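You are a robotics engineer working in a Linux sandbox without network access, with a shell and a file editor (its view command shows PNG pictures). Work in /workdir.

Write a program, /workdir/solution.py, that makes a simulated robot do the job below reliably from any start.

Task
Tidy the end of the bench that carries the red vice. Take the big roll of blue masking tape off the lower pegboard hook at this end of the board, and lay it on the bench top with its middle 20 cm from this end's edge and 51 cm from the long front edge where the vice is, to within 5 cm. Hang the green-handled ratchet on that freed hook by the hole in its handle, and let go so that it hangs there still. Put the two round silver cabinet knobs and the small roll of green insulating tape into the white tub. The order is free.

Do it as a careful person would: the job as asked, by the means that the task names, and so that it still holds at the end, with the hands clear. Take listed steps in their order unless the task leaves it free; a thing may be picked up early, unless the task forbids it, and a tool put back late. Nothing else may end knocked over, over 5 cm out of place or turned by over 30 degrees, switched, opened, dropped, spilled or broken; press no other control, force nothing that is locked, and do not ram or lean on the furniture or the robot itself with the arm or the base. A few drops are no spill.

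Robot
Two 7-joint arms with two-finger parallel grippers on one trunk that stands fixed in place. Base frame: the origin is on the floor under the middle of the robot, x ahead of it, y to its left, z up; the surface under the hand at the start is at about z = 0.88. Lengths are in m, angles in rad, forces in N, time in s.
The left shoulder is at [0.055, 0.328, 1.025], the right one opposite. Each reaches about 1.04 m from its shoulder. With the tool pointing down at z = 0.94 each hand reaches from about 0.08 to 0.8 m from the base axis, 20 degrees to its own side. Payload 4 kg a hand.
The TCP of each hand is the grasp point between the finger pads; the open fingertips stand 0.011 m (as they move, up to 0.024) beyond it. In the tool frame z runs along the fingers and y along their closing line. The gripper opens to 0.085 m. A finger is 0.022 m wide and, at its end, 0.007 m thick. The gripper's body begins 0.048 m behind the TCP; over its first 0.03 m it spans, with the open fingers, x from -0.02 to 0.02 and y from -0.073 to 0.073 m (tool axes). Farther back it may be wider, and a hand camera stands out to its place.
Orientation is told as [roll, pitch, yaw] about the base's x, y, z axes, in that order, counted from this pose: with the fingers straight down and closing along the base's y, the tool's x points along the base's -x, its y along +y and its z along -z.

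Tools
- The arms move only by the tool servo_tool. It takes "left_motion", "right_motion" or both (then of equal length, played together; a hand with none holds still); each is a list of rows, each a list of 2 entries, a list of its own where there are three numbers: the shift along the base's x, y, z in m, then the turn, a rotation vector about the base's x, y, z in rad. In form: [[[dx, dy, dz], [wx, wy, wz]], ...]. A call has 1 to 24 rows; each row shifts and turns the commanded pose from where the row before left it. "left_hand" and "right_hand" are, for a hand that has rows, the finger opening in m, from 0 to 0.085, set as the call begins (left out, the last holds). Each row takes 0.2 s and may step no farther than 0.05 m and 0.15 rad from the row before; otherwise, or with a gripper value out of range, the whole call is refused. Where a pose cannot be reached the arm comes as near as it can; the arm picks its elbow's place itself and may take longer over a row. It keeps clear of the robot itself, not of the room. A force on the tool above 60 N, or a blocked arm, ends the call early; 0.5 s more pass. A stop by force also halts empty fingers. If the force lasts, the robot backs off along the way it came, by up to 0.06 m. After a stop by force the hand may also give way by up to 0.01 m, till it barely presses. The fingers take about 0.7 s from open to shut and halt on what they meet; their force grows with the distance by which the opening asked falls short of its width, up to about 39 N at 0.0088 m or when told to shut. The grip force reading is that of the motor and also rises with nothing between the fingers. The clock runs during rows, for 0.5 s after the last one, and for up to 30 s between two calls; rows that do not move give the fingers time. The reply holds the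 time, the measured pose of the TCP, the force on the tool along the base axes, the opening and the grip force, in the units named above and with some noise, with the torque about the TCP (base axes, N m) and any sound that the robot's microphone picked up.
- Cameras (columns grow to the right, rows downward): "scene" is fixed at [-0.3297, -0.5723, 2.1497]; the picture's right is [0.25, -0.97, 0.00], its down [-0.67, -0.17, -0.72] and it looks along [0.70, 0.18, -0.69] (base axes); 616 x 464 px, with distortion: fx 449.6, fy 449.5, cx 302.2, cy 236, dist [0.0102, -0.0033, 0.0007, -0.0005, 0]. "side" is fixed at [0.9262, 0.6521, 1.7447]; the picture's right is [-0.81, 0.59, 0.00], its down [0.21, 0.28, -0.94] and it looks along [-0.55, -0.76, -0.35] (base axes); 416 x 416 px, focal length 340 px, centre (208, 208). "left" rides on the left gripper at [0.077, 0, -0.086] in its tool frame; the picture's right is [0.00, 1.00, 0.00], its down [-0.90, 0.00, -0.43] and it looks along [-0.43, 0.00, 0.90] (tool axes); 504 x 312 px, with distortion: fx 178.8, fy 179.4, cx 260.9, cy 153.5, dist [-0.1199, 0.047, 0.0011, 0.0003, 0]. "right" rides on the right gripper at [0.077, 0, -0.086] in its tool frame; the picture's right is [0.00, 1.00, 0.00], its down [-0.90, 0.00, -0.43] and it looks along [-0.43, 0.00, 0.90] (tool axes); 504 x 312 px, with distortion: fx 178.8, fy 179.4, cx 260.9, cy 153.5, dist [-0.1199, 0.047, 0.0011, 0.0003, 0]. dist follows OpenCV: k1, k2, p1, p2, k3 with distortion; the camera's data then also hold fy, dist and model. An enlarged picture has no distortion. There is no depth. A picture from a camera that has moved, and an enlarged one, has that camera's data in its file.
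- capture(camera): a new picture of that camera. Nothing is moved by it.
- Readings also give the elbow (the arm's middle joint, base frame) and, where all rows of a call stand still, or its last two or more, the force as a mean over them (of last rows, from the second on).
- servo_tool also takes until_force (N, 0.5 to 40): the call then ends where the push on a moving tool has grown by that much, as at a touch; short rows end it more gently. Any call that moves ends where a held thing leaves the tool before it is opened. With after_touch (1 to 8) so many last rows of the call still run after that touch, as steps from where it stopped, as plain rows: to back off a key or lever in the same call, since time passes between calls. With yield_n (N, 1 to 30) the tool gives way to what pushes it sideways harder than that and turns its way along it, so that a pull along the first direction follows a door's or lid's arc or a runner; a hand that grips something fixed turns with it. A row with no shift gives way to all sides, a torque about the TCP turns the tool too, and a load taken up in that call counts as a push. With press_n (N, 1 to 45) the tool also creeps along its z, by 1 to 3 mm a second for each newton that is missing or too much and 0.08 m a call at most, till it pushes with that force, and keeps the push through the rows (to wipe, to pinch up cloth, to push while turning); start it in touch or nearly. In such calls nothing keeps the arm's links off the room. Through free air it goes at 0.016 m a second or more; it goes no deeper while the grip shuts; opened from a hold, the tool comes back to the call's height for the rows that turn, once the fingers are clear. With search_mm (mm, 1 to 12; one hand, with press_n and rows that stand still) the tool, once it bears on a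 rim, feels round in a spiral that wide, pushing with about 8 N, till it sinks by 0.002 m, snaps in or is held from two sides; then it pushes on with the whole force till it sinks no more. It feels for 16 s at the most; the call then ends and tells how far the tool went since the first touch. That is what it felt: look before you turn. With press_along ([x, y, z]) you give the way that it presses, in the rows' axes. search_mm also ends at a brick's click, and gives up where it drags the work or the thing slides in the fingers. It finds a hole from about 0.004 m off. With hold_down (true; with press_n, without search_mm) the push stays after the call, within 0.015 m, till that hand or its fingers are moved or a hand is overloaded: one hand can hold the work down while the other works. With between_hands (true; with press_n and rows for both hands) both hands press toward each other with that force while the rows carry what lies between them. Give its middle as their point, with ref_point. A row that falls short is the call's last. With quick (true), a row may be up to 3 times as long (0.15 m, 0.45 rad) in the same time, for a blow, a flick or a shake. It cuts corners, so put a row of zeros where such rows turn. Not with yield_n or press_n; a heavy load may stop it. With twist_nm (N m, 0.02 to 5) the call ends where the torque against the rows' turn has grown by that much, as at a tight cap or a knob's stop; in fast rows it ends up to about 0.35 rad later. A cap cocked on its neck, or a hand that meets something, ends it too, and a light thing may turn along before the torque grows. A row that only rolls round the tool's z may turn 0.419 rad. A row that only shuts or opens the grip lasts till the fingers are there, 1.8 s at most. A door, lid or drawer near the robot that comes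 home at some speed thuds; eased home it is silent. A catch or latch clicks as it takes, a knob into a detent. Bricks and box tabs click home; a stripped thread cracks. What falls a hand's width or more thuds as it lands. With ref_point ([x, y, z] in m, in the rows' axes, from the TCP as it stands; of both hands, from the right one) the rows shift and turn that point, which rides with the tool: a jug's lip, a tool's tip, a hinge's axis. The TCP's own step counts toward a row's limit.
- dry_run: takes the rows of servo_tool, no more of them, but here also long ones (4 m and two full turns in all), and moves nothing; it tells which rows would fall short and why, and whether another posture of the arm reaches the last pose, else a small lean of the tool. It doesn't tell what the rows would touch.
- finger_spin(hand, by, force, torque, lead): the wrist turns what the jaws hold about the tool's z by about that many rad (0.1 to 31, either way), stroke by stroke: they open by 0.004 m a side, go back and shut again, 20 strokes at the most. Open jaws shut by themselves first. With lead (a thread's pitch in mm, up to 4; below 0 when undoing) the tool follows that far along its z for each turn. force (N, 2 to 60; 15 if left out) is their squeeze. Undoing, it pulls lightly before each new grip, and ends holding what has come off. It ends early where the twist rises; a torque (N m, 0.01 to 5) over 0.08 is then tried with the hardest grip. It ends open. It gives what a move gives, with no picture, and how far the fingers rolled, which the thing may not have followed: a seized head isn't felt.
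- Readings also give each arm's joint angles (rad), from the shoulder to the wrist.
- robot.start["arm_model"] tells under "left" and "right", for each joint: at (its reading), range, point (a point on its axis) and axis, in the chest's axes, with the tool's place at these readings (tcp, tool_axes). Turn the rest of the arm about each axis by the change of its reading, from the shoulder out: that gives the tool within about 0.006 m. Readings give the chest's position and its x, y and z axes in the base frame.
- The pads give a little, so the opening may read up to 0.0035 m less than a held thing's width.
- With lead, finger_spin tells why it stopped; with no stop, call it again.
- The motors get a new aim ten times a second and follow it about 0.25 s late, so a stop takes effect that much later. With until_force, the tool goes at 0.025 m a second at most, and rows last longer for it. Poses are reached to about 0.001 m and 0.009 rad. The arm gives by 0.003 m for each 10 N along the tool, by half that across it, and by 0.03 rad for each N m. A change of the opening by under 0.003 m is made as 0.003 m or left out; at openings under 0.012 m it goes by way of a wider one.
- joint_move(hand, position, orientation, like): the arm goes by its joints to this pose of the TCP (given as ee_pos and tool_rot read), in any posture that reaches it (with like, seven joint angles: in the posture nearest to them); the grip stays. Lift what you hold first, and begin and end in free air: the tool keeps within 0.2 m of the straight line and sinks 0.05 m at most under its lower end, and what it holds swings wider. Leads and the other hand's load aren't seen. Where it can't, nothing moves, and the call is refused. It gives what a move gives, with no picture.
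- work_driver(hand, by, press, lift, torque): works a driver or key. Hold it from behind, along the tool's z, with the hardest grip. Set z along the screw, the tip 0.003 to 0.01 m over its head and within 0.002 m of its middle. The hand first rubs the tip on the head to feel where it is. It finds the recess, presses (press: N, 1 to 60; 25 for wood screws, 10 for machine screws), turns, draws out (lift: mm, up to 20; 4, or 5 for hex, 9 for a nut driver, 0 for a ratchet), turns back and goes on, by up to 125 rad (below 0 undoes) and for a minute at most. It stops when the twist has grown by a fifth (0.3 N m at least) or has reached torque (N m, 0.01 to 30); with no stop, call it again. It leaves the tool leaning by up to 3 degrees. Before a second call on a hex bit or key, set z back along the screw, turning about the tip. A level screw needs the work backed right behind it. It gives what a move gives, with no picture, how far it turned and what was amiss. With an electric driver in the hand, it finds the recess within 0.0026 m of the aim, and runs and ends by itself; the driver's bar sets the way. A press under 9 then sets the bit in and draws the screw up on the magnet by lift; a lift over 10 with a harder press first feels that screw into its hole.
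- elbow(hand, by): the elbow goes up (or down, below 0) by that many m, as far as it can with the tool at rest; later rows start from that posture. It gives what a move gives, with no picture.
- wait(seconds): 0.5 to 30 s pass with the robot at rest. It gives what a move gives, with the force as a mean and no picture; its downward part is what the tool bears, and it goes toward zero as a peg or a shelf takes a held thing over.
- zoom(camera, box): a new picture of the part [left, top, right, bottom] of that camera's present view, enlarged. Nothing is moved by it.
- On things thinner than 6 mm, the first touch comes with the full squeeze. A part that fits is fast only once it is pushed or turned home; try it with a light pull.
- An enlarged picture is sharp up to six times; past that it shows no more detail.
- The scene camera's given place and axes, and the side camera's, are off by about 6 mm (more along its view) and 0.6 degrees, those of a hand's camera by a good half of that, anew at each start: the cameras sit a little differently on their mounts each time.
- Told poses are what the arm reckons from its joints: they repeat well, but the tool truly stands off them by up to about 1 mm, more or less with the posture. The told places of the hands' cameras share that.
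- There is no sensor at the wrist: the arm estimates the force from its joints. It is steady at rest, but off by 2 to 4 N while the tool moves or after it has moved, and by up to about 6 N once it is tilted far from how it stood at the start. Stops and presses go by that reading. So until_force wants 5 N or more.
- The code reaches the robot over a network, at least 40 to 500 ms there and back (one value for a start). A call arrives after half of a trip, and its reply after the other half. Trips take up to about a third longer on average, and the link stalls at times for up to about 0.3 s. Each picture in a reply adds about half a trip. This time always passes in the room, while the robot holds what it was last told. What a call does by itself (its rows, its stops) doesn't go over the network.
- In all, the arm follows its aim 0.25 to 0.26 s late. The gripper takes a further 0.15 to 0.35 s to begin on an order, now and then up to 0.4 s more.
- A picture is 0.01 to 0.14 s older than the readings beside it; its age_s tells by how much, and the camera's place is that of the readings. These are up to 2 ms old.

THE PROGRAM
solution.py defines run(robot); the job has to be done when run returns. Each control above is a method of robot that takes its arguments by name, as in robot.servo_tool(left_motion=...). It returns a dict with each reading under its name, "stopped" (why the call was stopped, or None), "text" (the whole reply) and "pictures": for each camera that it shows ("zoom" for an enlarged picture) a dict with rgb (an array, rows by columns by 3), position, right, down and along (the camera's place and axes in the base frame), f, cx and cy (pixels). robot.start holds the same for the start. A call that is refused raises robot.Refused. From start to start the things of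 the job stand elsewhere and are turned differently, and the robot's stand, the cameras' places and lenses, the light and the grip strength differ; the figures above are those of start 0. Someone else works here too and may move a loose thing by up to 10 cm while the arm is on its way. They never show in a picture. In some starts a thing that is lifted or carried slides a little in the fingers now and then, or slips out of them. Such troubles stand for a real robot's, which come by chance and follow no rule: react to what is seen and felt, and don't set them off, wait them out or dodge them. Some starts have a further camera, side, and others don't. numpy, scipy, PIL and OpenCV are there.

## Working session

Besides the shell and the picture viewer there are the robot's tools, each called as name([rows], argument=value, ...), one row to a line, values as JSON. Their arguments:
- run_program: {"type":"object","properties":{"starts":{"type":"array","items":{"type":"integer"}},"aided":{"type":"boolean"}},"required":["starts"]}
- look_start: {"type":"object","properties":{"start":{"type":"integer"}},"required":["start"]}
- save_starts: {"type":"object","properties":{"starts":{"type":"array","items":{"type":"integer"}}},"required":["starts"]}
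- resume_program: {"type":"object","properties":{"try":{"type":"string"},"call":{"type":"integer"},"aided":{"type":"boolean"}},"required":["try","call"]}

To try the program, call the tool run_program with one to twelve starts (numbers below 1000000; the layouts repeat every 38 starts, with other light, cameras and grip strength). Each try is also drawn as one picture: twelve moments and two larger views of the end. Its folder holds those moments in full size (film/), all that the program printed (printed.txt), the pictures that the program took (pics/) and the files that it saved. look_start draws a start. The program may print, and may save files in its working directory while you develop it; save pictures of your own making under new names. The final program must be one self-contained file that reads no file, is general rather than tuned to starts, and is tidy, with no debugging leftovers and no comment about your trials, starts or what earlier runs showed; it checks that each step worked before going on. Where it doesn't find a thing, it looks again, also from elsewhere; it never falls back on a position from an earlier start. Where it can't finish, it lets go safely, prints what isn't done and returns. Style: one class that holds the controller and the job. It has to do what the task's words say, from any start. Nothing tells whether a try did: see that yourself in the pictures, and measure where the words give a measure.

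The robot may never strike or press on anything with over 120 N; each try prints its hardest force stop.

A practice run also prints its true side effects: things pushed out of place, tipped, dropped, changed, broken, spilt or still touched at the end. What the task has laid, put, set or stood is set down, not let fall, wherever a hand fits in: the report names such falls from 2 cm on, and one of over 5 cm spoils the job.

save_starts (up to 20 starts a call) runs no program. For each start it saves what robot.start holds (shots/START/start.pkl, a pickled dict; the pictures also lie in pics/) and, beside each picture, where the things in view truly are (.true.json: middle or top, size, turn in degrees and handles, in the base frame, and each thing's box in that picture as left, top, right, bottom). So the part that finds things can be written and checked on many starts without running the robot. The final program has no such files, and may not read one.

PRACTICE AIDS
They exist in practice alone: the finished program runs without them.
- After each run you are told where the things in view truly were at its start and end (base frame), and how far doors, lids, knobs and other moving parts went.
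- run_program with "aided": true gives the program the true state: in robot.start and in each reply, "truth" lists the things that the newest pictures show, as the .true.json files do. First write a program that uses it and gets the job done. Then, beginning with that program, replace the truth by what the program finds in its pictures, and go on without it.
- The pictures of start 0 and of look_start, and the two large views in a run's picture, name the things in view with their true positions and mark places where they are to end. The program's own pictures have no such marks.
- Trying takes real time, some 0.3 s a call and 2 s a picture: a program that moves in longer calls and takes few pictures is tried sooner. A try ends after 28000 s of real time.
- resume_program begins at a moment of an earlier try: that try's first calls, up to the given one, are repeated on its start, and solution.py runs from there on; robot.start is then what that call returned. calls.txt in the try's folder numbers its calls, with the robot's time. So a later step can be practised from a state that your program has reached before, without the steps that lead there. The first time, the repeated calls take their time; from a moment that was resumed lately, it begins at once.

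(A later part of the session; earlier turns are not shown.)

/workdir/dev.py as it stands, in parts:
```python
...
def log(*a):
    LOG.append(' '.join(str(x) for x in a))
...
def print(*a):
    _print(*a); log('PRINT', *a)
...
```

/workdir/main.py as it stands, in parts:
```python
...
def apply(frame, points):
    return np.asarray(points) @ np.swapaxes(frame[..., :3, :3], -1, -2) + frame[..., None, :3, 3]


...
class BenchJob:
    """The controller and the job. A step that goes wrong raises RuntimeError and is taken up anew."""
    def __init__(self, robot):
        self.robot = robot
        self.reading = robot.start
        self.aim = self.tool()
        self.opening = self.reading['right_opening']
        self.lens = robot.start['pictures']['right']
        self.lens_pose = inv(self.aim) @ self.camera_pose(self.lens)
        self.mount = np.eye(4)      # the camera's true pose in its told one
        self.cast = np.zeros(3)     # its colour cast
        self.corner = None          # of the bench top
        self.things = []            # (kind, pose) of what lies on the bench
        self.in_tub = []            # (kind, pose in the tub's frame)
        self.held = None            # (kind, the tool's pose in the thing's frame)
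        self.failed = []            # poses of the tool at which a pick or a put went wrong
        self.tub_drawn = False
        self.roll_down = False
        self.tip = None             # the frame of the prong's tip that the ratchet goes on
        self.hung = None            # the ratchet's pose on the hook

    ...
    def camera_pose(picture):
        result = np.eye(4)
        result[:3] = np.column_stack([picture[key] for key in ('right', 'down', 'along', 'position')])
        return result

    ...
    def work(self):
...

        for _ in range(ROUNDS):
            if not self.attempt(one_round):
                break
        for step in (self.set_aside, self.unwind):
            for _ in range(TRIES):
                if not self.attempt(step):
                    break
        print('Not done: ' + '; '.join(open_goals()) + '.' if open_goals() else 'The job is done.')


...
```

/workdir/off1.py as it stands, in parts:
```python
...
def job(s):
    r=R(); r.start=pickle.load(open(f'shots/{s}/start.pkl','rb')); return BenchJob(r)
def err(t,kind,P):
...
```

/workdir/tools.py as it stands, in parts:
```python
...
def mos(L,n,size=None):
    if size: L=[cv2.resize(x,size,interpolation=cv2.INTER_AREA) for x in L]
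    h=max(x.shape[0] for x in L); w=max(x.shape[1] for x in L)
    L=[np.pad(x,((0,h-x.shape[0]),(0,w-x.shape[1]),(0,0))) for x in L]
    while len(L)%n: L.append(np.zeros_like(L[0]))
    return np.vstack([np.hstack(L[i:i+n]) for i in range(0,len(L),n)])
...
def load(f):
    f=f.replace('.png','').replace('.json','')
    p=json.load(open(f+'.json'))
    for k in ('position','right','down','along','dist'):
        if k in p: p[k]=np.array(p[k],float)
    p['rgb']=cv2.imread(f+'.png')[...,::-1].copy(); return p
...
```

```bash
cd /workdir; for s in 24 32 18; do echo == $s; grep -A9 "STEP draw_tub" runs/052_start$s/log.txt | cut -c1-260; done; echo; grep -B8 -A3 "PRINT Trouble" runs/052_start18/log.txt | cut -c1-230
```

```text
== 24
STEP draw_tub  t 29.7
  mv t=51.4 (0.5762 -0.3154 1.0188) hlb [87.0, -12.0, 0.0] err [ 0.2 -0.9 -0.6] w 0.0 F [-2.4, -0.4, -1.8] q [0.1, 0.5, -0.0, 1.2, 0.2, 1.4, 1.3] el 1.38  
SPOT tub view 10 score 0.97 (0.5800 -0.3632 0.8800) yaw 11.5 shift [0. 0.]
  mv t=58.3 (0.5689 -0.3070 0.9214) hlb [87.0, -12.0, 0.0] err [  3.1 -16.8   0. ] w 0.0 F [-0.8, -0.8, 0.3] q [0.2, 0.6, -0.0, 1.4, 0.2, 1.1, 1.2] el 1.37 stopped in row 9 (right hand): the force on the tool changed by as much as was asked; the  
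  mv t=60.2 (0.5728 -0.2955 1.0193) hlb [87.0, -11.0, 0.0] err [ 0.4  1.4 -0.1] w 0.0 F [0.1, -0.7, -2.1] q [0.2, 0.5, -0.0, 1.2, 0.2, 1.4, 1.3] el 1.38  
  mv t=65.0 (0.5326 -0.2984 1.1733) hlb [-46.0, 8.0, 0.0] err [ 0.9  1.1 -0.3] w 0.0 F [-0.9, -0.5, 0.6] q [0.4, 0.3, 0.4, 1.1, -0.0, 1.7, -0.8] el 1.42  
TUB view 11 (0.5776 -0.3464 0.8800) yaw 9.2 tub[1.17] tape[0.0, 0.0, 0.0, 0.0] knob[0.37, 0.33, 0.3, 0.29] []
STEP deliver tape t 65.0
STEP pick tape t 65.0
  mv t=93.2 (0.4536 -0.2135 0.9973) hlb [-30.0, -34.0, 0.0] err [ 0.9  1.6 -0.2] w 0.0299 F [-1.4, -0.8, -0.9] q [0.2, 0.6, 0.2, 1.3, -0.4, 1.8, -0.4] el 1.36  
== 32
STEP draw_tub  t 33.4
  mv t=56.1 (0.5846 -0.2661 1.0198) hlb [122.0, -0.0, 0.0] err [ 1.  -0.3  0.2] w 0.0 F [0.1, 0.6, -0.2] q [0.0, 0.6, -0.2, 1.2, 0.1, 1.4, 1.9] el 1.38  
SPOT tub view 10 score 1.13 (0.6001 -0.2921 0.8800) yaw -58.6 shift [-3.2  5.1]
  mv t=62.8 (0.5743 -0.2514 0.9204) hlb [122.0, -0.0, 0.0] err [ 14.6 -23.7   0.8] w 0.0 F [1.9, -0.8, -1.0] q [0.0, 0.6, -0.2, 1.4, 0.1, 1.1, 1.9] el 1.37 stopped in row 8 (right hand): the force on the tool changed by as much as was asked; the  
  mv t=64.7 (0.5794 -0.2596 1.0199) hlb [122.0, -0.0, -0.0] err [-0.4  0.1  0.3] w 0.0 F [0.0, 1.0, -1.7] q [0.0, 0.5, -0.2, 1.2, 0.1, 1.4, 1.9] el 1.39  
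  mv t=70.4 (0.5556 -0.2442 1.1731) hlb [-46.0, 8.0, -0.0] err [ 0.6  0.9 -0.4] w 0.0 F [0.5, -1.6, -1.3] q [0.4, 0.4, 0.4, 0.9, -0.0, 1.7, -0.9] el 1.41  
TUB view 11 (0.6011 -0.2936 0.8800) yaw -57.9 tub[1.18] tape[0.0, 0.0, 0.0, 0.0] knob[0.42, 0.31, 0.3, 0.26] []
STEP deliver tape t 70.4
STEP pick tape t 70.4
  mv t=100.5 (0.6540 -0.0897 0.9967) hlb [-30.0, 34.0, -0.0] err [ 0.7  1.1 -0.8] w 0.03 F [-0.3, 1.3, -0.3] q [0.9, 0.7, 0.4, 1.3, 0.3, 1.0, -1.2] el 1.35  
== 18
STEP draw_tub  t 28.4
  mv t=50.2 (0.6513 -0.2576 1.0207) hlb [83.0, -0.0, -0.0] err [0.5 0.6 1.1] w 0.0 F [1.1, -0.6, -0.1] q [0.1, 0.7, -0.1, 0.9, 0.1, 1.5, 1.3] el 1.34  
SPOT tub view 10 score 1.13 (0.6457 -0.2898 0.8800) yaw 83.3 shift [-0.3  5.1]
  mv t=57.0 (0.6547 -0.2358 0.9204) hlb [82.0, -0.0, -0.0] err [ -1.9 -22.3   0.8] w 0.0 F [1.1, -1.9, 1.1] q [0.1, 0.8, -0.1, 1.1, 0.1, 1.3, 1.2] el 1.32 stopped in row 9 (right hand): the force on the tool changed by as much as was asked; the  
  mv t=58.8 (0.6516 -0.2452 1.0202) hlb [83.0, 0.0, 0.0] err [-0.8  0.4  0.6] w 0.0 F [1.0, -1.0, -0.3] q [0.1, 0.7, -0.1, 0.8, 0.1, 1.6, 1.3] el 1.34  
  mv t=63.4 (0.6032 -0.2366 1.1746) hlb [-45.0, 9.0, 0.0] err [ 0.1 -0.3  1. ] w 0.0 F [-0.1, 0.5, -0.2] q [0.4, 0.6, 0.3, 0.7, -0.1, 1.8, -0.9] el 1.38  
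TUB view 11 (0.6464 -0.2841 0.8800) yaw 83.3 tub[1.2] tape[0.0, 0.0, 0.0, 0.0] knob[0.36, 0.34, 0.27, 0.26] []
STEP deliver tape t 63.4
STEP pick tape t 63.4
  mv t=91.3 (0.5333 -0.1175 0.9985) hlb [-45.0, 35.0, -0.0] err [ 0.3 -0.4  1. ] w 0.0301 F [-0.1, -1.4, 0.4] q [1.1, 0.5, 0.5, 1.5, 0.4, 1.1, -1.6] el 1.39  

STEP deliver knob t 159.1
STEP pick knob t 159.1
  mv t=173.4 (0.2583 -0.3720 1.0015) hlb [-89.0, 23.0, 0.0] err [-0.7 -1.7  2.2] w 0.0408 F [1.9, -1.2, 0.6] q [1.3, -0.2, 0.7, 2.3, 0.5, 1.3, -2.3] el 1.44  
SPOT knob view 18 score 0.83 (0.2590 -0.4140 0.8800) yaw -90.0 shift [0. 0.]
  mv t=178.2 (0.2589 -0.4107 0.9093) hlb [-89.0, 23.0, 0.0] err [-0.1 -1.4  2.1] w 0.0408 F [1.0, -0.7, 0.2] q [1.1, 0.0, 0.9, 2.5, 0.6, 0.8, -2.2] el 1.45  
  mv t=179.6 (0.2588 -0.4108 0.9093) hlb [-89.0, 23.0, 0.0] err [-0.2 -1.5  2.1] w 0.0 F [0.9, -0.7, 0.3] q [1.1, 0.0, 0.9, 2.5, 0.6, 0.8, -2.2] el 1.45  
  mv t=181.0 (0.2588 -0.4108 0.9093) hlb [-89.0, 23.0, 0.0] err [-0.2 -1.5  2.1] w 0.0413 F [0.9, -0.7, 0.3] q [1.1, 0.0, 0.9, 2.5, 0.6, 0.8, -2.2] el 1.45  
  mv t=182.8 (0.2586 -0.3710 1.0019) hlb [-89.0, 23.0, 0.0] err [-0.4 -0.7  2.6] w 0.0413 F [1.6, -0.2, 0.5] q [1.3, -0.2, 0.7, 2.2, 0.5, 1.3, -2.3] el 1.44  
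PRINT Trouble: the fingers did not shut on the knob.
  mv t=185.8 (0.4194 -0.3808 1.1630) hlb [-89.0, 0.0, 0.0] err [-0.6 -0.8  3. ] w 0.0413 F [1.4, -1.6, -0.4] q [0.9, 0.2, 1.4, 1.4, -0.2, 1.7, -1.1] el 1.43  
  mv t=195.1 (0.4265 -0.4539 1.1734) hlb [57.0, 8.0, 0.0] err [ 1.1 -0.1 -0.2] w 0.0413 F [1.1, -0.9, -0.9] q [-0.5, 0.2, -0.0, 1.3, -0.1, 1.7, 1.4] el 1.44  
  mv t=200.1 (0.4604 -0.1558 1.1740) hlb [-90.0, 8.0, 0.0] err [0.3 0.2 0.4] w 0.0413 F [1.2, -2.0, -0.1] q [0.5, 0.4, -0.0, 1.0, 0.1, 1.8, -2.0] el 1.42  
```

```bash
cd /workdir && grep -E "SURVEY|PRINT" runs/052_start18/log.txt | cut -c1-330; cat dv.py; ls runs/052_start24 runs/052_start24/film; python3 dv.py 052_start24 7 8 10 11
```

```text
SURVEY corner (0.2010 -0.1110 0.8800) tub(0.6460 -0.2949 0.8800) yaw 82.6 ratchet(0.4596 -0.4977 0.8800) yaw 18.9 tape(0.5940 -0.1470 0.8800) yaw -90.0 knob(0.2320 -0.3490 0.8800) yaw -90.0 knob(0.2590 -0.4140 0.8800) yaw -90.0 tub: []
PRINT Trouble: the fingers did not shut on the knob.
SURVEY corner (0.2010 -0.1110 0.8800) tub(0.6470 -0.2840 0.8800) yaw 83.3 ratchet(0.4599 -0.4986 0.8800) yaw 18.9 knob(0.2920 -0.4549 0.8800) yaw -6.7 tub: ['tape', 'knob']
SURVEY corner (0.2010 -0.1110 0.8800) tub(0.6470 -0.2840 0.8800) yaw 83.4 roll(0.4001 -0.6181 0.8800) yaw -6.7 tub: ['tape', 'knob', 'knob']
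PRINT The job is done.
# dv.py run idx idx ... -> tmp.png of dev views
import pickle,sys,cv2
from tools import mos
d=pickle.load(open(f'runs/{sys.argv[1]}/dev.pkl','rb'))
L=[d['views'][int(i)]['rgb'][...,::-1].copy() for i in sys.argv[2:]]
for im,i in zip(L,sys.argv[2:]): cv2.putText(im,i,(3,14),0,0.5,(0,255,255),1)
cv2.imwrite('tmp.png',mos(L,min(len(L),3 if len(L)>4 else 2)))
runs/052_start24:
calls.txt
dev.pkl
film
film.png
log.txt
pics
printed.txt
solution.py

runs/052_start24/film:
00_0s.png
01_19s.png
02_58s.png
03_99s.png
04_123s.png
05_157s.png
06_181s.png
07_216s.png
08_281s.png
09_333s.png
10_394s.png
11_460s.png
```

View /workdir/tmp.png

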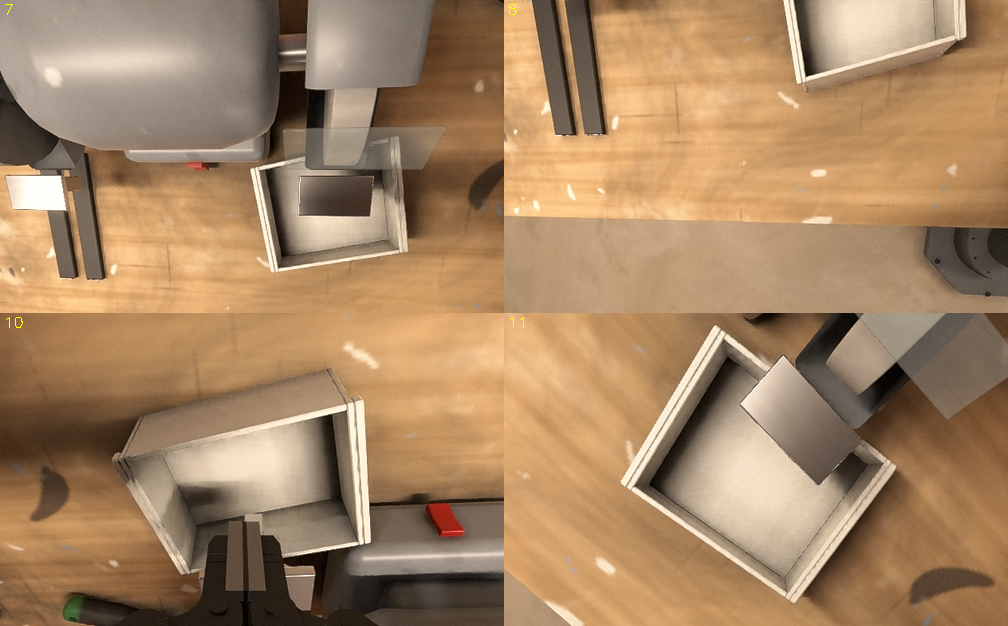

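```bash
cd /workdir && python3 - <<'EOF'
import cv2,json,numpy as np,pickle
from main import *
ims=[]
for s in (24,18,32,0):
    st=pickle.load(open(f'shots/{s}/start.pkl','rb'))
    from truth import T
    off=T(s)['off']
    for cam in ('scene','side','left'):
        if cam not in st['pictures']: continue
        p=st['pictures'][cam]; C=BenchJob.camera_pose(p)
        q=apply(inv(C),[np.array([.63,-.33,.94])+off])[0]
        if q[2]<0.05: continue
        u,v=p['cx']+p['f']*q[0]/q[2],p['cy']+p['f']*q[1]/q[2]
        r=int(0.12*p['f']/q[2])
        if not(0<u<p['rgb'].shape[1] and 0<v<p['rgb'].shape[0]): continue
        im=cv2.getRectSubPix(p['rgb'][...,::-1].copy(),(2*r,2*r),(u,v)); im=cv2.resize(im,(330,330),interpolation=cv2.INTER_CUBIC); cv2.putText(im,f'{s} {cam}',(3,14),0,0.5,(0,255,255),1); ims.append(im)
from tools import mos
cv2.imwrite('tmp.png',mos(ims,4))
EOF
```

```text
(no output)
```

View /workdir/tmp.png

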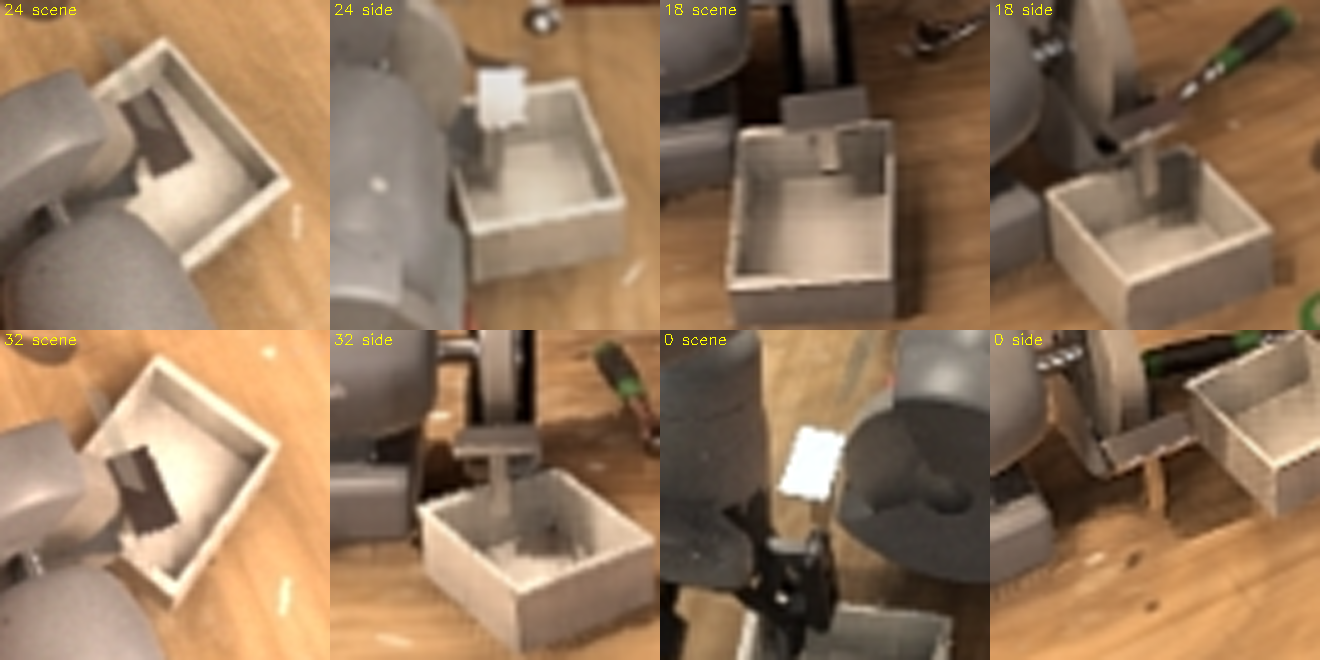

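run_program(starts=[6,12,13,14,16,19,21,22,23,25,35,53])

```text
start 6: the program ran to its end; ended at 365 s after 140 calls; force stops 0; side effects: none; picture: runs/053_start6/film.png
truly, at the start (base frame, m): masking tape middle [0.402, -0.794, 1.591], turned -11.0 degrees; ratchet middle [0.381, -0.482, 0.896], turned 102.0 degrees; bottom right pegboard hook top [0.402, -0.761, 1.629], turned 180.0 degrees; insulating tape middle [0.548, -0.348, 0.889], turned -158.0 degrees; weighing tub inside top [0.689, -0.245, 0.883], turned -40.0 degrees; cabinet knob middle [0.53, -0.507, 0.892], turned -19.0 degrees; cabinet knob middle [0.293, -0.478, 0.892], turned 101.0 degrees; vice jaw middle [0.34, -0.097, 0.958], slid to 0.0 (shut 0.0, open 0.064); vice screw handle middle [0.316, -0.007, 0.93], turned to 0.0 degrees (shut 0.0, open 3840.0); weighing tub middle [0.689, -0.245, 0.905], turned -40.0 degrees; bench grinder wheels middle [0.77, -0.43, 1.005], turned to 0.0 degrees (shut 0.0, open 180.0)
truly, at the end (base frame, m): 
truly, parts that move: vice jaw slides from 0 (shut) to 64 (open) mm: 0 at the start, 0 to 0 on the way, 0 at the end; vice screw handle turns from 0 (shut) to 3840 (open) degrees: 0 at the start, 0 to 0 on the way, 0 at the end; bench grinder wheels turns from 0 (shut) to 180 (open) degrees: 0 at the start, 0 to 0 on the way, 0 at the end; bench grinder switch turns from -7 (shut) to 7 (open) degrees: -7 at the start, -7 to -7 on the way, -7 at the end
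The job is done.

start 12: the program ran to its end; ended at 477 s after 195 calls; force stops 0; side effects: none; picture: runs/053_start12/film.png
truly, at the start (base frame, m): masking tape middle [0.352, -0.844, 1.591], turned -11.0 degrees; ratchet middle [0.406, -0.553, 0.896], turned 149.0 degrees; bottom right pegboard hook top [0.352, -0.811, 1.629], turned 180.0 degrees; insulating tape middle [0.538, -0.254, 0.889], turned 2.0 degrees; weighing tub inside top [0.416, -0.38, 0.883], turned 0.0 degrees; cabinet knob middle [0.421, -0.249, 0.892], turned 57.0 degrees; cabinet knob middle [0.204, -0.578, 0.892], turned -128.0 degrees; weighing tub middle [0.416, -0.38, 0.905], turned 0.0 degrees; vice jaw middle [0.29, -0.147, 0.958], slid to 0.0 (shut 0.0, open 0.064); vice screw handle middle [0.266, -0.057, 0.93], turned to 0.0 degrees (shut 0.0, open 3840.0); bench grinder wheels middle [0.72, -0.48, 1.005], turned to 0.0 degrees (shut 0.0, open 180.0); bench grinder switch middle [0.72, -0.405, 0.908], turned to -7.0 degrees (shut -7.0, open 7.0)
truly, at the end (base frame, m): 
truly, parts that move: vice jaw slides from 0 (shut) to 64 (open) mm: 0 at the start, 0 to 0 on the way, 0 at the end; vice screw handle turns from 0 (shut) to 3840 (open) degrees: 0 at the start, 0 to 0 on the way, 0 at the end; bench grinder wheels turns from 0 (shut) to 180 (open) degrees: 0 at the start, 0 to 0 on the way, 0 at the end; bench grinder switch turns from -7 (shut) to 7 (open) degrees: -7 at the start, -7 to -7 on the way, -7 at the end
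Trouble: the fingers did not shut on the tape.
Trouble: the knob slipped from the fingers.
The job is done.

start 13: the program ran to its end; ended at 363 s after 142 calls; force stops 0; side effects: none; picture: runs/053_start13/film.png
truly, at the start (base frame, m): masking tape middle [0.402, -0.794, 1.591], turned -11.0 degrees; ratchet middle [0.528, -0.601, 0.896], turned 107.0 degrees; bottom right pegboard hook top [0.402, -0.761, 1.629], turned 180.0 degrees; insulating tape middle [0.296, -0.399, 0.889], turned -68.0 degrees; weighing tub inside top [0.51, -0.427, 0.883], turned 0.0 degrees; cabinet knob middle [0.571, -0.319, 0.892], turned 4.0 degrees; cabinet knob middle [0.335, -0.57, 0.892], turned -85.0 degrees; weighing tub middle [0.51, -0.427, 0.905], turned 0.0 degrees; vice jaw middle [0.34, -0.097, 0.958], slid to 0.0 (shut 0.0, open 0.064); vice screw handle middle [0.316, -0.007, 0.93], turned to 0.0 degrees (shut 0.0, open 3840.0); bench grinder wheels middle [0.77, -0.43, 1.005], turned to 0.0 degrees (shut 0.0, open 180.0)
truly, at the end (base frame, m): 
truly, parts that move: vice jaw slides from 0 (shut) to 64 (open) mm: 0 at the start, 0 to 0 on the way, 0 at the end; vice screw handle turns from 0 (shut) to 3840 (open) degrees: 0 at the start, 0 to 0 on the way, 0 at the end; bench grinder wheels turns from 0 (shut) to 180 (open) degrees: 0 at the start, 0 to 0 on the way, 0 at the end; bench grinder switch turns from -7 (shut) to 7 (open) degrees: -7 at the start, -7 to -7 on the way, -7 at the end
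The job is done.

start 14: the program ran to its end; ended at 365 s after 159 calls; force stops 0; side effects: none; picture: runs/053_start14/film.png
truly, at the start (base frame, m): masking tape middle [0.402, -0.794, 1.591], turned -11.0 degrees; ratchet middle [0.385, -0.551, 0.896], turned 172.0 degrees; bottom right pegboard hook top [0.402, -0.761, 1.629], turned 180.0 degrees; insulating tape middle [0.438, -0.23, 0.889], turned 70.0 degrees; weighing tub inside top [0.483, -0.384, 0.883], turned -105.0 degrees; cabinet knob middle [0.555, -0.537, 0.892], turned -141.0 degrees; cabinet knob middle [0.308, -0.408, 0.892], turned 123.0 degrees; weighing tub middle [0.483, -0.384, 0.905], turned -105.0 degrees; vice jaw middle [0.34, -0.097, 0.958], slid to 0.0 (shut 0.0, open 0.064); vice screw handle middle [0.316, -0.007, 0.93], turned to 0.0 degrees (shut 0.0, open 3840.0); bench grinder wheels middle [0.77, -0.43, 1.005], turned to 0.0 degrees (shut 0.0, open 180.0)
truly, at the end (base frame, m): masking tape middle [0.398, -0.618, 0.892], turned -75.0 degrees; ratchet middle [0.385, -0.668, 1.573], turned 97.0 degrees; bottom right pegboard hook top [0.402, -0.761, 1.629], turned 180.0 degrees; insulating tape middle [0.461, -0.405, 0.893], turned 149.0 degrees; weighing tub inside top [0.483, -0.384, 0.883], turned -105.0 degrees; cabinet knob middle [0.512, -0.395, 0.896], turned -125.0 degrees; cabinet knob middle [0.484, -0.348, 0.896], turned 72.0 degrees; weighing tub middle [0.483, -0.384, 0.905], turned -105.0 degrees; vice jaw middle [0.34, -0.097, 0.958], slid to 0.0 (shut 0.0, open 0.064); bench grinder wheels middle [0.77, -0.43, 1.005], turned to 0.0 degrees (shut 0.0, open 180.0); vice screw handle middle [0.316, -0.007, 0.93], turned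 to 0.0 degrees (shut 0.0, open 3840.0); bench grinder switch middle [0.77, -0.355, 0.908], turned to -7.0 degrees (shut -7.0, open 7.0)
truly, parts that move: vice jaw slides from 0 (shut) to 64 (open) mm: 0 at the start, 0 to 0 on the way, 0 at the end; vice screw handle turns from 0 (shut) to 3840 (open) degrees: 0 at the start, 0 to 0 on the way, 0 at the end; bench grinder wheels turns from 0 (shut) to 180 (open) degrees: 0 at the start, 0 to 0 on the way, 0 at the end; bench grinder switch turns from -7 (shut) to 7 (open) degrees: -7 at the start, -7 to -7 on the way, -7 at the end
Trouble: the ratchet slipped from the fingers.
The job is done.

start 16: the program ran to its end; ended at 356 s after 142 calls; force stops 0; side effects: none; picture: runs/053_start16/film.png
truly, at the start (base frame, m): masking tape middle [0.402, -0.844, 1.591], turned -11.0 degrees; ratchet middle [0.481, -0.571, 0.896], turned -1.0 degrees; bottom right pegboard hook top [0.402, -0.811, 1.629], turned 180.0 degrees; insulating tape middle [0.453, -0.414, 0.889], turned 44.0 degrees; weighing tub inside top [0.634, -0.311, 0.883], turned 26.0 degrees; cabinet knob middle [0.35, -0.407, 0.892], turned 153.0 degrees; cabinet knob middle [0.22, -0.347, 0.892], turned 21.0 degrees; vice jaw middle [0.34, -0.147, 0.958], slid to 0.0 (shut 0.0, open 0.064); vice screw handle middle [0.316, -0.057, 0.93], turned to 0.0 degrees (shut 0.0, open 3840.0); weighing tub middle [0.634, -0.311, 0.905], turned 26.0 degrees; bench grinder wheels middle [0.77, -0.48, 1.005], turned to 0.0 degrees (shut 0.0, open 180.0)
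truly, at the end (base frame, m): masking tape middle [0.398, -0.671, 0.892], turned -74.0 degrees; ratchet middle [0.384, -0.718, 1.573], turned 97.0 degrees; bottom right pegboard hook top [0.402, -0.811, 1.629], turned 180.0 degrees; insulating tape middle [0.619, -0.335, 0.893], turned -153.0 degrees; weighing tub inside top [0.634, -0.311, 0.883], turned 26.0 degrees; cabinet knob middle [0.67, -0.303, 0.896], turned -126.0 degrees; cabinet knob middle [0.64, -0.274, 0.896], turned -12.0 degrees; vice jaw middle [0.34, -0.147, 0.958], slid to 0.0 (shut 0.0, open 0.064); weighing tub middle [0.634, -0.311, 0.905], turned 26.0 degrees; bench grinder wheels middle [0.77, -0.48, 1.005], turned to 0.0 degrees (shut 0.0, open 180.0); vice screw handle middle [0.316, -0.057, 0.93], turned to 0.0 degrees (shut 0.0, open 3840.0); bench grinder switch middle [0.77, -0.405, 0.908], turned to -7.0 degrees (shut -7.0, open 7.0)
truly, parts that move: vice jaw slides from 0 (shut) to 64 (open) mm: 0 at the start, 0 to 0 on the way, 0 at the end; vice screw handle turns from 0 (shut) to 3840 (open) degrees: 0 at the start, 0 to 0 on the way, 0 at the end; bench grinder wheels turns from 0 (shut) to 180 (open) degrees: 0 at the start, 0 to 0 on the way, 0 at the end; bench grinder switch turns from -7 (shut) to 7 (open) degrees: -7 at the start, -7 to -7 on the way, -7 at the end
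The job is done.

start 19: the program ran to its end; ended at 393 s after 142 calls; force stops 0; side effects: none; picture: runs/053_start19/film.png
truly, at the start (base frame, m): masking tape middle [0.402, -0.794, 1.591], turned -11.0 degrees; ratchet middle [0.378, -0.502, 0.896], turned -171.0 degrees; bottom right pegboard hook top [0.402, -0.761, 1.629], turned 180.0 degrees; insulating tape middle [0.487, -0.197, 0.889], turned -54.0 degrees; weighing tub inside top [0.534, -0.345, 0.883], turned -81.0 degrees; cabinet knob middle [0.376, -0.297, 0.892], turned -33.0 degrees; cabinet knob middle [0.292, -0.616, 0.892], turned 44.0 degrees; weighing tub middle [0.534, -0.345, 0.905], turned -81.0 degrees; vice jaw middle [0.34, -0.097, 0.958], slid to 0.0 (shut 0.0, open 0.064); vice screw handle middle [0.316, -0.007, 0.93], turned to 0.0 degrees (shut 0.0, open 3840.0); bench grinder wheels middle [0.77, -0.43, 1.005], turned to 0.0 degrees (shut 0.0, open 180.0)
truly, at the end (base frame, m): masking tape middle [0.399, -0.619, 0.892], turned -73.0 degrees; ratchet middle [0.377, -0.669, 1.573], turned 103.0 degrees; bottom right pegboard hook top [0.402, -0.761, 1.629], turned 180.0 degrees; insulating tape middle [0.552, -0.362, 0.893], turned -154.0 degrees; weighing tub inside top [0.534, -0.345, 0.883], turned -81.0 degrees; cabinet knob middle [0.538, -0.298, 0.896], turned 153.0 degrees; cabinet knob middle [0.5, -0.331, 0.896], turned 139.0 degrees; weighing tub middle [0.534, -0.345, 0.905], turned -81.0 degrees; vice jaw middle [0.34, -0.097, 0.958], slid to 0.0 (shut 0.0, open 0.064); bench grinder wheels middle [0.77, -0.43, 1.005], turned to 0.0 degrees (shut 0.0, open 180.0); vice screw handle middle [0.316, -0.007, 0.93], turned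 to 0.0 degrees (shut 0.0, open 3840.0); bench grinder switch middle [0.77, -0.355, 0.908], turned to -7.0 degrees (shut -7.0, open 7.0)
truly, parts that move: vice jaw slides from 0 (shut) to 64 (open) mm: 0 at the start, 0 to 0 on the way, 0 at the end; vice screw handle turns from 0 (shut) to 3840 (open) degrees: 0 at the start, 0 to 0 on the way, 0 at the end; bench grinder wheels turns from 0 (shut) to 180 (open) degrees: 0 at the start, 0 to 0 on the way, 0 at the end; bench grinder switch turns from -7 (shut) to 7 (open) degrees: -7 at the start, -7 to -7 on the way, -7 at the end
The job is done.

start 21: the program ran to its end; ended at 393 s after 167 calls; force stops 0; side effects: none; picture: runs/053_start21/film.png
truly, at the start (base frame, m): masking tape middle [0.402, -0.794, 1.591], turned -11.0 degrees; ratchet middle [0.462, -0.505, 0.896], turned 22.0 degrees; bottom right pegboard hook top [0.402, -0.761, 1.629], turned 180.0 degrees; insulating tape middle [0.494, -0.165, 0.889], turned -46.0 degrees; weighing tub inside top [0.48, -0.358, 0.883], turned -27.0 degrees; cabinet knob middle [0.25, -0.402, 0.892], turned -26.0 degrees; cabinet knob middle [0.234, -0.581, 0.892], turned -162.0 degrees; weighing tub middle [0.48, -0.358, 0.905], turned -27.0 degrees; vice jaw middle [0.34, -0.097, 0.958], slid to 0.0 (shut 0.0, open 0.064); vice screw handle middle [0.316, -0.007, 0.93], turned to 0.0 degrees (shut 0.0, open 3840.0); bench grinder wheels middle [0.77, -0.43, 1.005], turned to 0.0 degrees (shut 0.0, open 180.0)
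truly, at the end (base frame, m): 
truly, parts that move: vice jaw slides from 0 (shut) to 64 (open) mm: 0 at the start, 0 to 0 on the way, 0 at the end; vice screw handle turns from 0 (shut) to 3840 (open) degrees: 0 at the start, 0 to 0 on the way, 0 at the end; bench grinder wheels turns from 0 (shut) to 180 (open) degrees: 0 at the start, 0 to 0 on the way, 0 at the end; bench grinder switch turns from -7 (shut) to 7 (open) degrees: -7 at the start, -7 to -7 on the way, -7 at the end
Trouble: the ratchet slipped from the fingers.
The job is done.

start 22: the program ran to its end; ended at 386 s after 141 calls; force stops 0; side effects: none; picture: runs/053_start22/film.png
truly, at the start (base frame, m): masking tape middle [0.402, -0.844, 1.591], turned -11.0 degrees; ratchet middle [0.433, -0.55, 0.896], turned -131.0 degrees; bottom right pegboard hook top [0.402, -0.811, 1.629], turned 180.0 degrees; insulating tape middle [0.504, -0.29, 0.889], turned -81.0 degrees; weighing tub inside top [0.64, -0.321, 0.883], turned 9.0 degrees; cabinet knob middle [0.549, -0.58, 0.892], turned 104.0 degrees; cabinet knob middle [0.228, -0.251, 0.892], turned 168.0 degrees; vice jaw middle [0.34, -0.147, 0.958], slid to 0.0 (shut 0.0, open 0.064); vice screw handle middle [0.316, -0.057, 0.93], turned to 0.0 degrees (shut 0.0, open 3840.0); weighing tub middle [0.64, -0.321, 0.905], turned 9.0 degrees; bench grinder wheels middle [0.77, -0.48, 1.005], turned to 0.0 degrees (shut 0.0, open 180.0)
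truly, at the end (base frame, m): masking tape middle [0.398, -0.667, 0.892], turned -72.0 degrees; ratchet middle [0.384, -0.718, 1.573], turned 97.0 degrees; bottom right pegboard hook top [0.402, -0.811, 1.629], turned 180.0 degrees; insulating tape middle [0.62, -0.339, 0.893], turned 80.0 degrees; weighing tub inside top [0.64, -0.321, 0.883], turned 9.0 degrees; cabinet knob middle [0.636, -0.289, 0.896], turned -35.0 degrees; cabinet knob middle [0.676, -0.322, 0.896], turned -157.0 degrees; vice jaw middle [0.34, -0.147, 0.958], slid to 0.0 (shut 0.0, open 0.064); weighing tub middle [0.64, -0.321, 0.905], turned 9.0 degrees; bench grinder wheels middle [0.77, -0.48, 1.005], turned to 0.0 degrees (shut 0.0, open 180.0); vice screw handle middle [0.316, -0.057, 0.93], turned to 0.0 degrees (shut 0.0, open 3840.0); bench grinder switch middle [0.77, -0.405, 0.908], turned to -7.0 degrees (shut -7.0, open 7.0)
truly, parts that move: vice jaw slides from 0 (shut) to 64 (open) mm: 0 at the start, 0 to 0 on the way, 0 at the end; vice screw handle turns from 0 (shut) to 3840 (open) degrees: 0 at the start, 0 to 0 on the way, 0 at the end; bench grinder wheels turns from 0 (shut) to 180 (open) degrees: 0 at the start, 0 to 0 on the way, 0 at the end; bench grinder switch turns from -7 (shut) to 7 (open) degrees: -7 at the start, -7 to -7 on the way, -7 at the end
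The job is done.

start 23: the program ran to its end; ended at 367 s after 140 calls; force stops 0; side effects: none; picture: runs/053_start23/film.png
truly, at the start (base frame, m): masking tape middle [0.402, -0.794, 1.591], turned -11.0 degrees; ratchet middle [0.381, -0.49, 0.896], turned 18.0 degrees; bottom right pegboard hook top [0.402, -0.761, 1.629], turned 180.0 degrees; insulating tape middle [0.444, -0.198, 0.889], turned 133.0 degrees; weighing tub inside top [0.467, -0.343, 0.883], turned 83.0 degrees; cabinet knob middle [0.283, -0.572, 0.892], turned -91.0 degrees; cabinet knob middle [0.238, -0.5, 0.892], turned 15.0 degrees; weighing tub middle [0.467, -0.343, 0.905], turned 83.0 degrees; vice jaw middle [0.34, -0.097, 0.958], slid to 0.0 (shut 0.0, open 0.064); vice screw handle middle [0.316, -0.007, 0.93], turned to 0.0 degrees (shut 0.0, open 3840.0); bench grinder wheels middle [0.77, -0.43, 1.005], turned to 0.0 degrees (shut 0.0, open 180.0)
truly, at the end (base frame, m): masking tape middle [0.398, -0.619, 0.892], turned -73.0 degrees; ratchet middle [0.384, -0.668, 1.573], turned 97.0 degrees; bottom right pegboard hook top [0.402, -0.761, 1.629], turned 180.0 degrees; insulating tape middle [0.451, -0.366, 0.893], turned -173.0 degrees; weighing tub inside top [0.467, -0.343, 0.883], turned 83.0 degrees; cabinet knob middle [0.495, -0.347, 0.896], turned -11.0 degrees; cabinet knob middle [0.469, -0.307, 0.896], turned -45.0 degrees; weighing tub middle [0.467, -0.343, 0.905], turned 83.0 degrees; vice jaw middle [0.34, -0.097, 0.958], slid to 0.0 (shut 0.0, open 0.064); bench grinder wheels middle [0.77, -0.43, 1.005], turned to 0.0 degrees (shut 0.0, open 180.0); vice screw handle middle [0.316, -0.007, 0.93], turned to 0.0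 degrees (shut 0.0, open 3840.0); bench grinder switch middle [0.77, -0.355, 0.908], turned to -7.0 degrees (shut -7.0, open 7.0)
truly, parts that move: vice jaw slides from 0 (shut) to 64 (open) mm: 0 at the start, 0 to 0 on the way, 0 at the end; vice screw handle turns from 0 (shut) to 3840 (open) degrees: 0 at the start, 0 to 0 on the way, 0 at the end; bench grinder wheels turns from 0 (shut) to 180 (open) degrees: 0 at the start, 0 to 0 on the way, 0 at the end; bench grinder switch turns from -7 (shut) to 7 (open) degrees: -7 at the start, -7 to -7 on the way, -7 at the end
The job is done.

start 25: the program ran to its end; ended at 349 s after 140 calls; force stops 0; side effects: none; picture: runs/053_start25/film.png
truly, at the start (base frame, m): masking tape middle [0.402, -0.844, 1.591], turned -11.0 degrees; ratchet middle [0.414, -0.575, 0.896], turned 10.0 degrees; bottom right pegboard hook top [0.402, -0.811, 1.629], turned 180.0 degrees; insulating tape middle [0.695, -0.274, 0.889], turned 70.0 degrees; weighing tub inside top [0.541, -0.331, 0.883], turned -72.0 degrees; cabinet knob middle [0.245, -0.307, 0.892], turned -24.0 degrees; cabinet knob middle [0.236, -0.436, 0.892], turned 20.0 degrees; vice jaw middle [0.34, -0.147, 0.958], slid to 0.0 (shut 0.0, open 0.064); weighing tub middle [0.541, -0.331, 0.905], turned -72.0 degrees; vice screw handle middle [0.316, -0.057, 0.93], turned to 0.0 degrees (shut 0.0, open 3840.0); bench grinder wheels middle [0.77, -0.48, 1.005], turned to 0.0 degrees (shut 0.0, open 180.0)
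truly, at the end (base frame, m): masking tape middle [0.398, -0.67, 0.892], turned -73.0 degrees; ratchet middle [0.384, -0.718, 1.573], turned 97.0 degrees; bottom right pegboard hook top [0.402, -0.811, 1.629], turned 180.0 degrees; insulating tape middle [0.534, -0.359, 0.893], turned 114.0 degrees; weighing tub inside top [0.541, -0.331, 0.883], turned -72.0 degrees; cabinet knob middle [0.523, -0.298, 0.896], turned -110.0 degrees; cabinet knob middle [0.565, -0.302, 0.896], turned 117.0 degrees; weighing tub middle [0.541, -0.331, 0.905], turned -72.0 degrees; vice jaw middle [0.34, -0.147, 0.958], slid to 0.0 (shut 0.0, open 0.064); bench grinder wheels middle [0.77, -0.48, 1.005], turned to 0.0 degrees (shut 0.0, open 180.0); vice screw handle middle [0.316, -0.057, 0.93], turned to 0.0 degrees (shut 0.0, open 3840.0); bench grinder switch middle [0.77, -0.405, 0.908], turned to -7.0 degrees (shut -7.0, open 7.0)
truly, parts that move: vice jaw slides from 0 (shut) to 64 (open) mm: 0 at the start, 0 to 0 on the way, 0 at the end; vice screw handle turns from 0 (shut) to 3840 (open) degrees: 0 at the start, 0 to 0 on the way, 0 at the end; bench grinder wheels turns from 0 (shut) to 180 (open) degrees: 0 at the start, 0 to 0 on the way, 0 at the end; bench grinder switch turns from -7 (shut) to 7 (open) degrees: -7 at the start, -7 to -7 on the way, -7 at the end
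The job is done.

start 35: the program ran to its end; ended at 350 s after 141 calls; force stops 0; side effects: none; picture: runs/053_start35/film.png
truly, at the start (base frame, m): masking tape middle [0.452, -0.844, 1.591], turned -11.0 degrees; ratchet middle [0.484, -0.59, 0.896], turned -22.0 degrees; bottom right pegboard hook top [0.452, -0.811, 1.629], turned 180.0 degrees; insulating tape middle [0.634, -0.211, 0.889], turned 20.0 degrees; weighing tub inside top [0.576, -0.365, 0.883], turned -157.0 degrees; cabinet knob middle [0.517, -0.222, 0.892], turned -5.0 degrees; cabinet knob middle [0.356, -0.484, 0.892], turned 158.0 degrees; vice jaw middle [0.39, -0.147, 0.958], slid to 0.0 (shut 0.0, open 0.064); weighing tub middle [0.576, -0.365, 0.905], turned -157.0 degrees; vice screw handle middle [0.366, -0.057, 0.93], turned to 0.0 degrees (shut 0.0, open 3840.0)
truly, at the end (base frame, m): masking tape middle [0.447, -0.671, 0.892], turned -74.0 degrees; ratchet middle [0.425, -0.718, 1.575], turned 105.0 degrees; bottom right pegboard hook top [0.452, -0.811, 1.629], turned 180.0 degrees; insulating tape middle [0.594, -0.342, 0.893], turned -3.0 degrees; weighing tub inside top [0.576, -0.365, 0.883], turned -157.0 degrees; cabinet knob middle [0.539, -0.362, 0.896], turned 68.0 degrees; cabinet knob middle [0.568, -0.396, 0.896], turned 150.0 degrees; weighing tub middle [0.576, -0.365, 0.905], turned -157.0 degrees; vice jaw middle [0.39, -0.147, 0.958], slid to 0.0 (shut 0.0, open 0.064); vice screw handle middle [0.366, -0.057, 0.93], turned to 0.0 degrees (shut 0.0, open 3840.0); bench grinder wheels middle [0.82, -0.48, 1.005], turned to 0.0 degrees (shut 0.0, open 180.0)
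truly, parts that move: vice jaw slides from 0 (shut) to 64 (open) mm: 0 at the start, 0 to 0 on the way, 0 at the end; vice screw handle turns from 0 (shut) to 3840 (open) degrees: 0 at the start, 0 to 0 on the way, 0 at the end; bench grinder wheels turns from 0 (shut) to 180 (open) degrees: 0 at the start, 0 to 0 on the way, 0 at the end; bench grinder switch turns from -7 (shut) to 7 (open) degrees: -7 at the start, -7 to -7 on the way, -7 at the end
The job is done.

start 53: the program ran to its end; ended at 417 s after 169 calls; force stops 0; side effects: none; picture: runs/053_start53/film.png
truly, at the start (base frame, m): masking tape middle [0.552, -0.844, 1.591], turned -11.0 degrees; ratchet middle [0.457, -0.502, 0.896], turned -26.0 degrees; bottom right pegboard hook top [0.552, -0.811, 1.629], turned 180.0 degrees; insulating tape middle [0.793, -0.218, 0.889], turned -128.0 degrees; weighing tub inside top [0.651, -0.223, 0.883], turned -17.0 degrees; cabinet knob middle [0.366, -0.213, 0.892], turned -176.0 degrees; cabinet knob middle [0.665, -0.463, 0.892], turned 106.0 degrees; vice jaw middle [0.49, -0.147, 0.958], slid to 0.0 (shut 0.0, open 0.064); vice screw handle middle [0.466, -0.057, 0.93], turned to 0.0 degrees (shut 0.0, open 3840.0); weighing tub middle [0.651, -0.223, 0.905], turned -17.0 degrees
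truly, at the end (base frame, m): 
truly, parts that move: vice jaw slides from 0 (shut) to 64 (open) mm: 0 at the start, 0 to 0 on the way, 0 at the end; vice screw handle turns from 0 (shut) to 3840 (open) degrees: 0 at the start, 0 to 0 on the way, 0 at the end; bench grinder wheels turns from 0 (shut) to 180 (open) degrees: 0 at the start, 0 to 0 on the way, 0 at the end; bench grinder switch turns from -7 (shut) to 7 (open) degrees: -7 at the start, -7 to -7 on the way, -7 at the end
Trouble: the fingers did not shut on the ratchet.
The job is done.
```

```bash
cd /workdir && cp main.py main_v4.py; cat > sm.py <<'EOF'
# sm.py run  -> per start: troubles with the step and last moves, last HANG and SURVEY
import sys,glob,re
for d in sorted(glob.glob(f'runs/{sys.argv[1]}_start*'),key=lambda d:int(d.split('start')[1])):
    if len(sys.argv)>2 and d.split('start')[1] not in sys.argv[2:]: continue
    L=open(d+'/log.txt').read().split('\n'); print('==',d.split('_')[1])
    step=mv=''
    for l in L:
        if l.startswith('STEP'): step=l
        if l.startswith('  mv'): mv=l
        if 'Trouble' in l or 'Not done' in l or 'Traceback' in l: print('  ',l[6:],'|',step[5:],'|',re.sub(r' err .* w ',' w ',mv.split(' F ')[0])[5:])
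    h=[l for l in L if l.startswith('HANG')]; s=[l for l in L if l.startswith('SURVEY')]
    print('  ',h[-1][5:] if h else 'NO HANG','| caught',[l[7] for l in L if l.startswith('CAUGHT')],'|',re.sub(r' 0.8800| yaw \S+','',s[-1][7:]))
EOF
python3 sm.py 053; python3 sm.py 052 24 5
```

```text
== start6
   view 33 score 1.08 hole [ -0.8  -7.7 -12.8] swing 3 | caught ['T'] | corner (0.1990 -0.1090) tub(0.6888 -0.2437) roll(0.3976 -0.6162) tub: ['tape', 'knob', 'knob']
== start12
   Trouble: the fingers did not shut on the tape. | pick tape t 29.9 | t=74.2 (0.5501 -0.2352 1.0098) hlb [-30.0, 0.0, 0.0] w 0.03
   Trouble: the knob slipped from the fingers. | pick knob t 202.3 | t=223.9 (0.2093 -0.5610 0.9765) hlb [-105.0, 11.0, 0.0] w 0.0
   view 55 score 1.04 hole [  0.3  -9.2 -11.3] swing -1 | caught ['T'] | corner (0.1510 -0.1610) tub(0.4169 -0.3800) roll(0.3500 -0.6690) tub: ['tape', 'knob', 'knob']
== start13
   view 33 score 1.07 hole [ -4.8  -6.2 -14.2] swing 3 | caught ['T'] | corner (0.2010 -0.1110) tub(0.5110 -0.4270) roll(0.3990 -0.6190) tub: ['tape', 'knob', 'knob']
== start14
   Trouble: the ratchet slipped from the fingers. | put  t 183.2 | t=189.5 (0.5330 -0.6274 0.9857) hlb [-73.0, -0.0, 0.0] w 0.0
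   view 42 score 1.09 hole [  0.7  -6.  -14.4] swing 6 | caught ['T'] | corner (0.2010 -0.1090) tub(0.4835 -0.3831) roll(0.3987 -0.6180) tub: ['tape', 'knob', 'knob']
== start16
   view 33 score 1.06 hole [  0.7  -6.  -14.4] swing 6 | caught ['T'] | corner (0.2010 -0.1610) tub(0.6346 -0.3104) roll(0.3994 -0.6699) tub: ['tape', 'knob', 'knob']
== start19
   view 33 score 1.05 hole [ -1.8  -5.7 -14.7] swing 8 | caught ['T'] | corner (0.2010 -0.1110) tub(0.5336 -0.3453) roll(0.3980 -0.6192) tub: ['tape', 'knob', 'knob']
== start21
   Trouble: the ratchet slipped from the fingers. | pick ratchet t 166.1 | t=185.4 (0.4859 -0.4933 0.9685) hlb [-158.0, -0.0, 0.0] w 0.0
   view 44 score 1.04 hole [ -0.3  -5.4 -15.1] swing 10 | caught ['T'] | corner (0.1990 -0.1110) tub(0.4801 -0.3586) roll(0.3957 -0.6194) tub: ['tape', 'knob', 'knob']
== start22
   view 33 score 1.08 hole [ -2.8  -6.2 -14.2] swing 3 | caught ['T'] | corner (0.1990 -0.1610) tub(0.6400 -0.3205) roll(0.3972 -0.6660) tub: ['tape', 'knob', 'knob']
== start23
   view 33 score 1.09 hole [  0.7  -6.  -14.4] swing 6 | caught ['T'] | corner (0.2010 -0.1110) tub(0.4680 -0.3431) roll(0.3990 -0.6190) tub: ['tape', 'knob', 'knob']
== start25
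   view 33 score 1.09 hole [  0.7  -6.  -14.4] swing 6 | caught ['T'] | corner (0.2010 -0.1610) tub(0.5415 -0.3306) roll(0.3977 -0.6684) tub: ['tape', 'knob', 'knob']
== start35
   view 33 score 1.09 hole [ -0.3  -6.8 -13.7] swing 10 | caught ['T'] | corner (0.2490 -0.1610) tub(0.5759 -0.3645) roll(0.4465 -0.6703) tub: ['tape', 'knob', 'knob']
== start53
   Trouble: the fingers did not shut on the ratchet. | pick ratchet t 174.9 | t=195.7 (0.4800 -0.5139 1.0070) hlb [-27.0, -0.0, -0.0] w 0.04
   view 44 score 1.01 hole [  0.5  -6.2 -14.3] swing 22 | caught ['T'] | corner (0.3510 -0.1590) tub(0.6509 -0.2235) roll(0.5464 -0.6692) tub: ['tape', 'knob', 'knob']
== start5
   Trouble: the ratchet slipped from the fingers. | pick ratchet t 181.5 | t=205.1 (0.5201 -0.5266 0.9687) hlb [-152.0, -17.0, 0.0] w 0.0
   view 44 score 1.08 hole [ -0.3  -4.9 -15.6] swing 1 | caught ['T'] | corner (0.1990 -0.1130) tub(0.5085 -0.2869) roll(0.3967 -0.6220) tub: ['tape', 'knob', 'knob']
== start24
   Trouble: the knob slipped from the fingers. | pick knob t 165.8 | t=189.3 (0.2775 -0.5937 0.9980) hlb [-90.0, -23.0, 0.0] w 0.0
   Trouble: the ratchet slipped from the fingers. | thread  t 377.8 | t=399.2 (0.3391 -0.6616 1.5715) hlb [-90.0, 95.0, -0.0] w 0.0
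   view 46 score 1.01 hole [  1.7 -10.6  -9.9] swing 1 | caught ['T'] | corner (0.1510 -0.1590) tub(0.5778 -0.3459) roll(0.3487 -0.6650) tub: ['tape', 'knob', 'knob']
```

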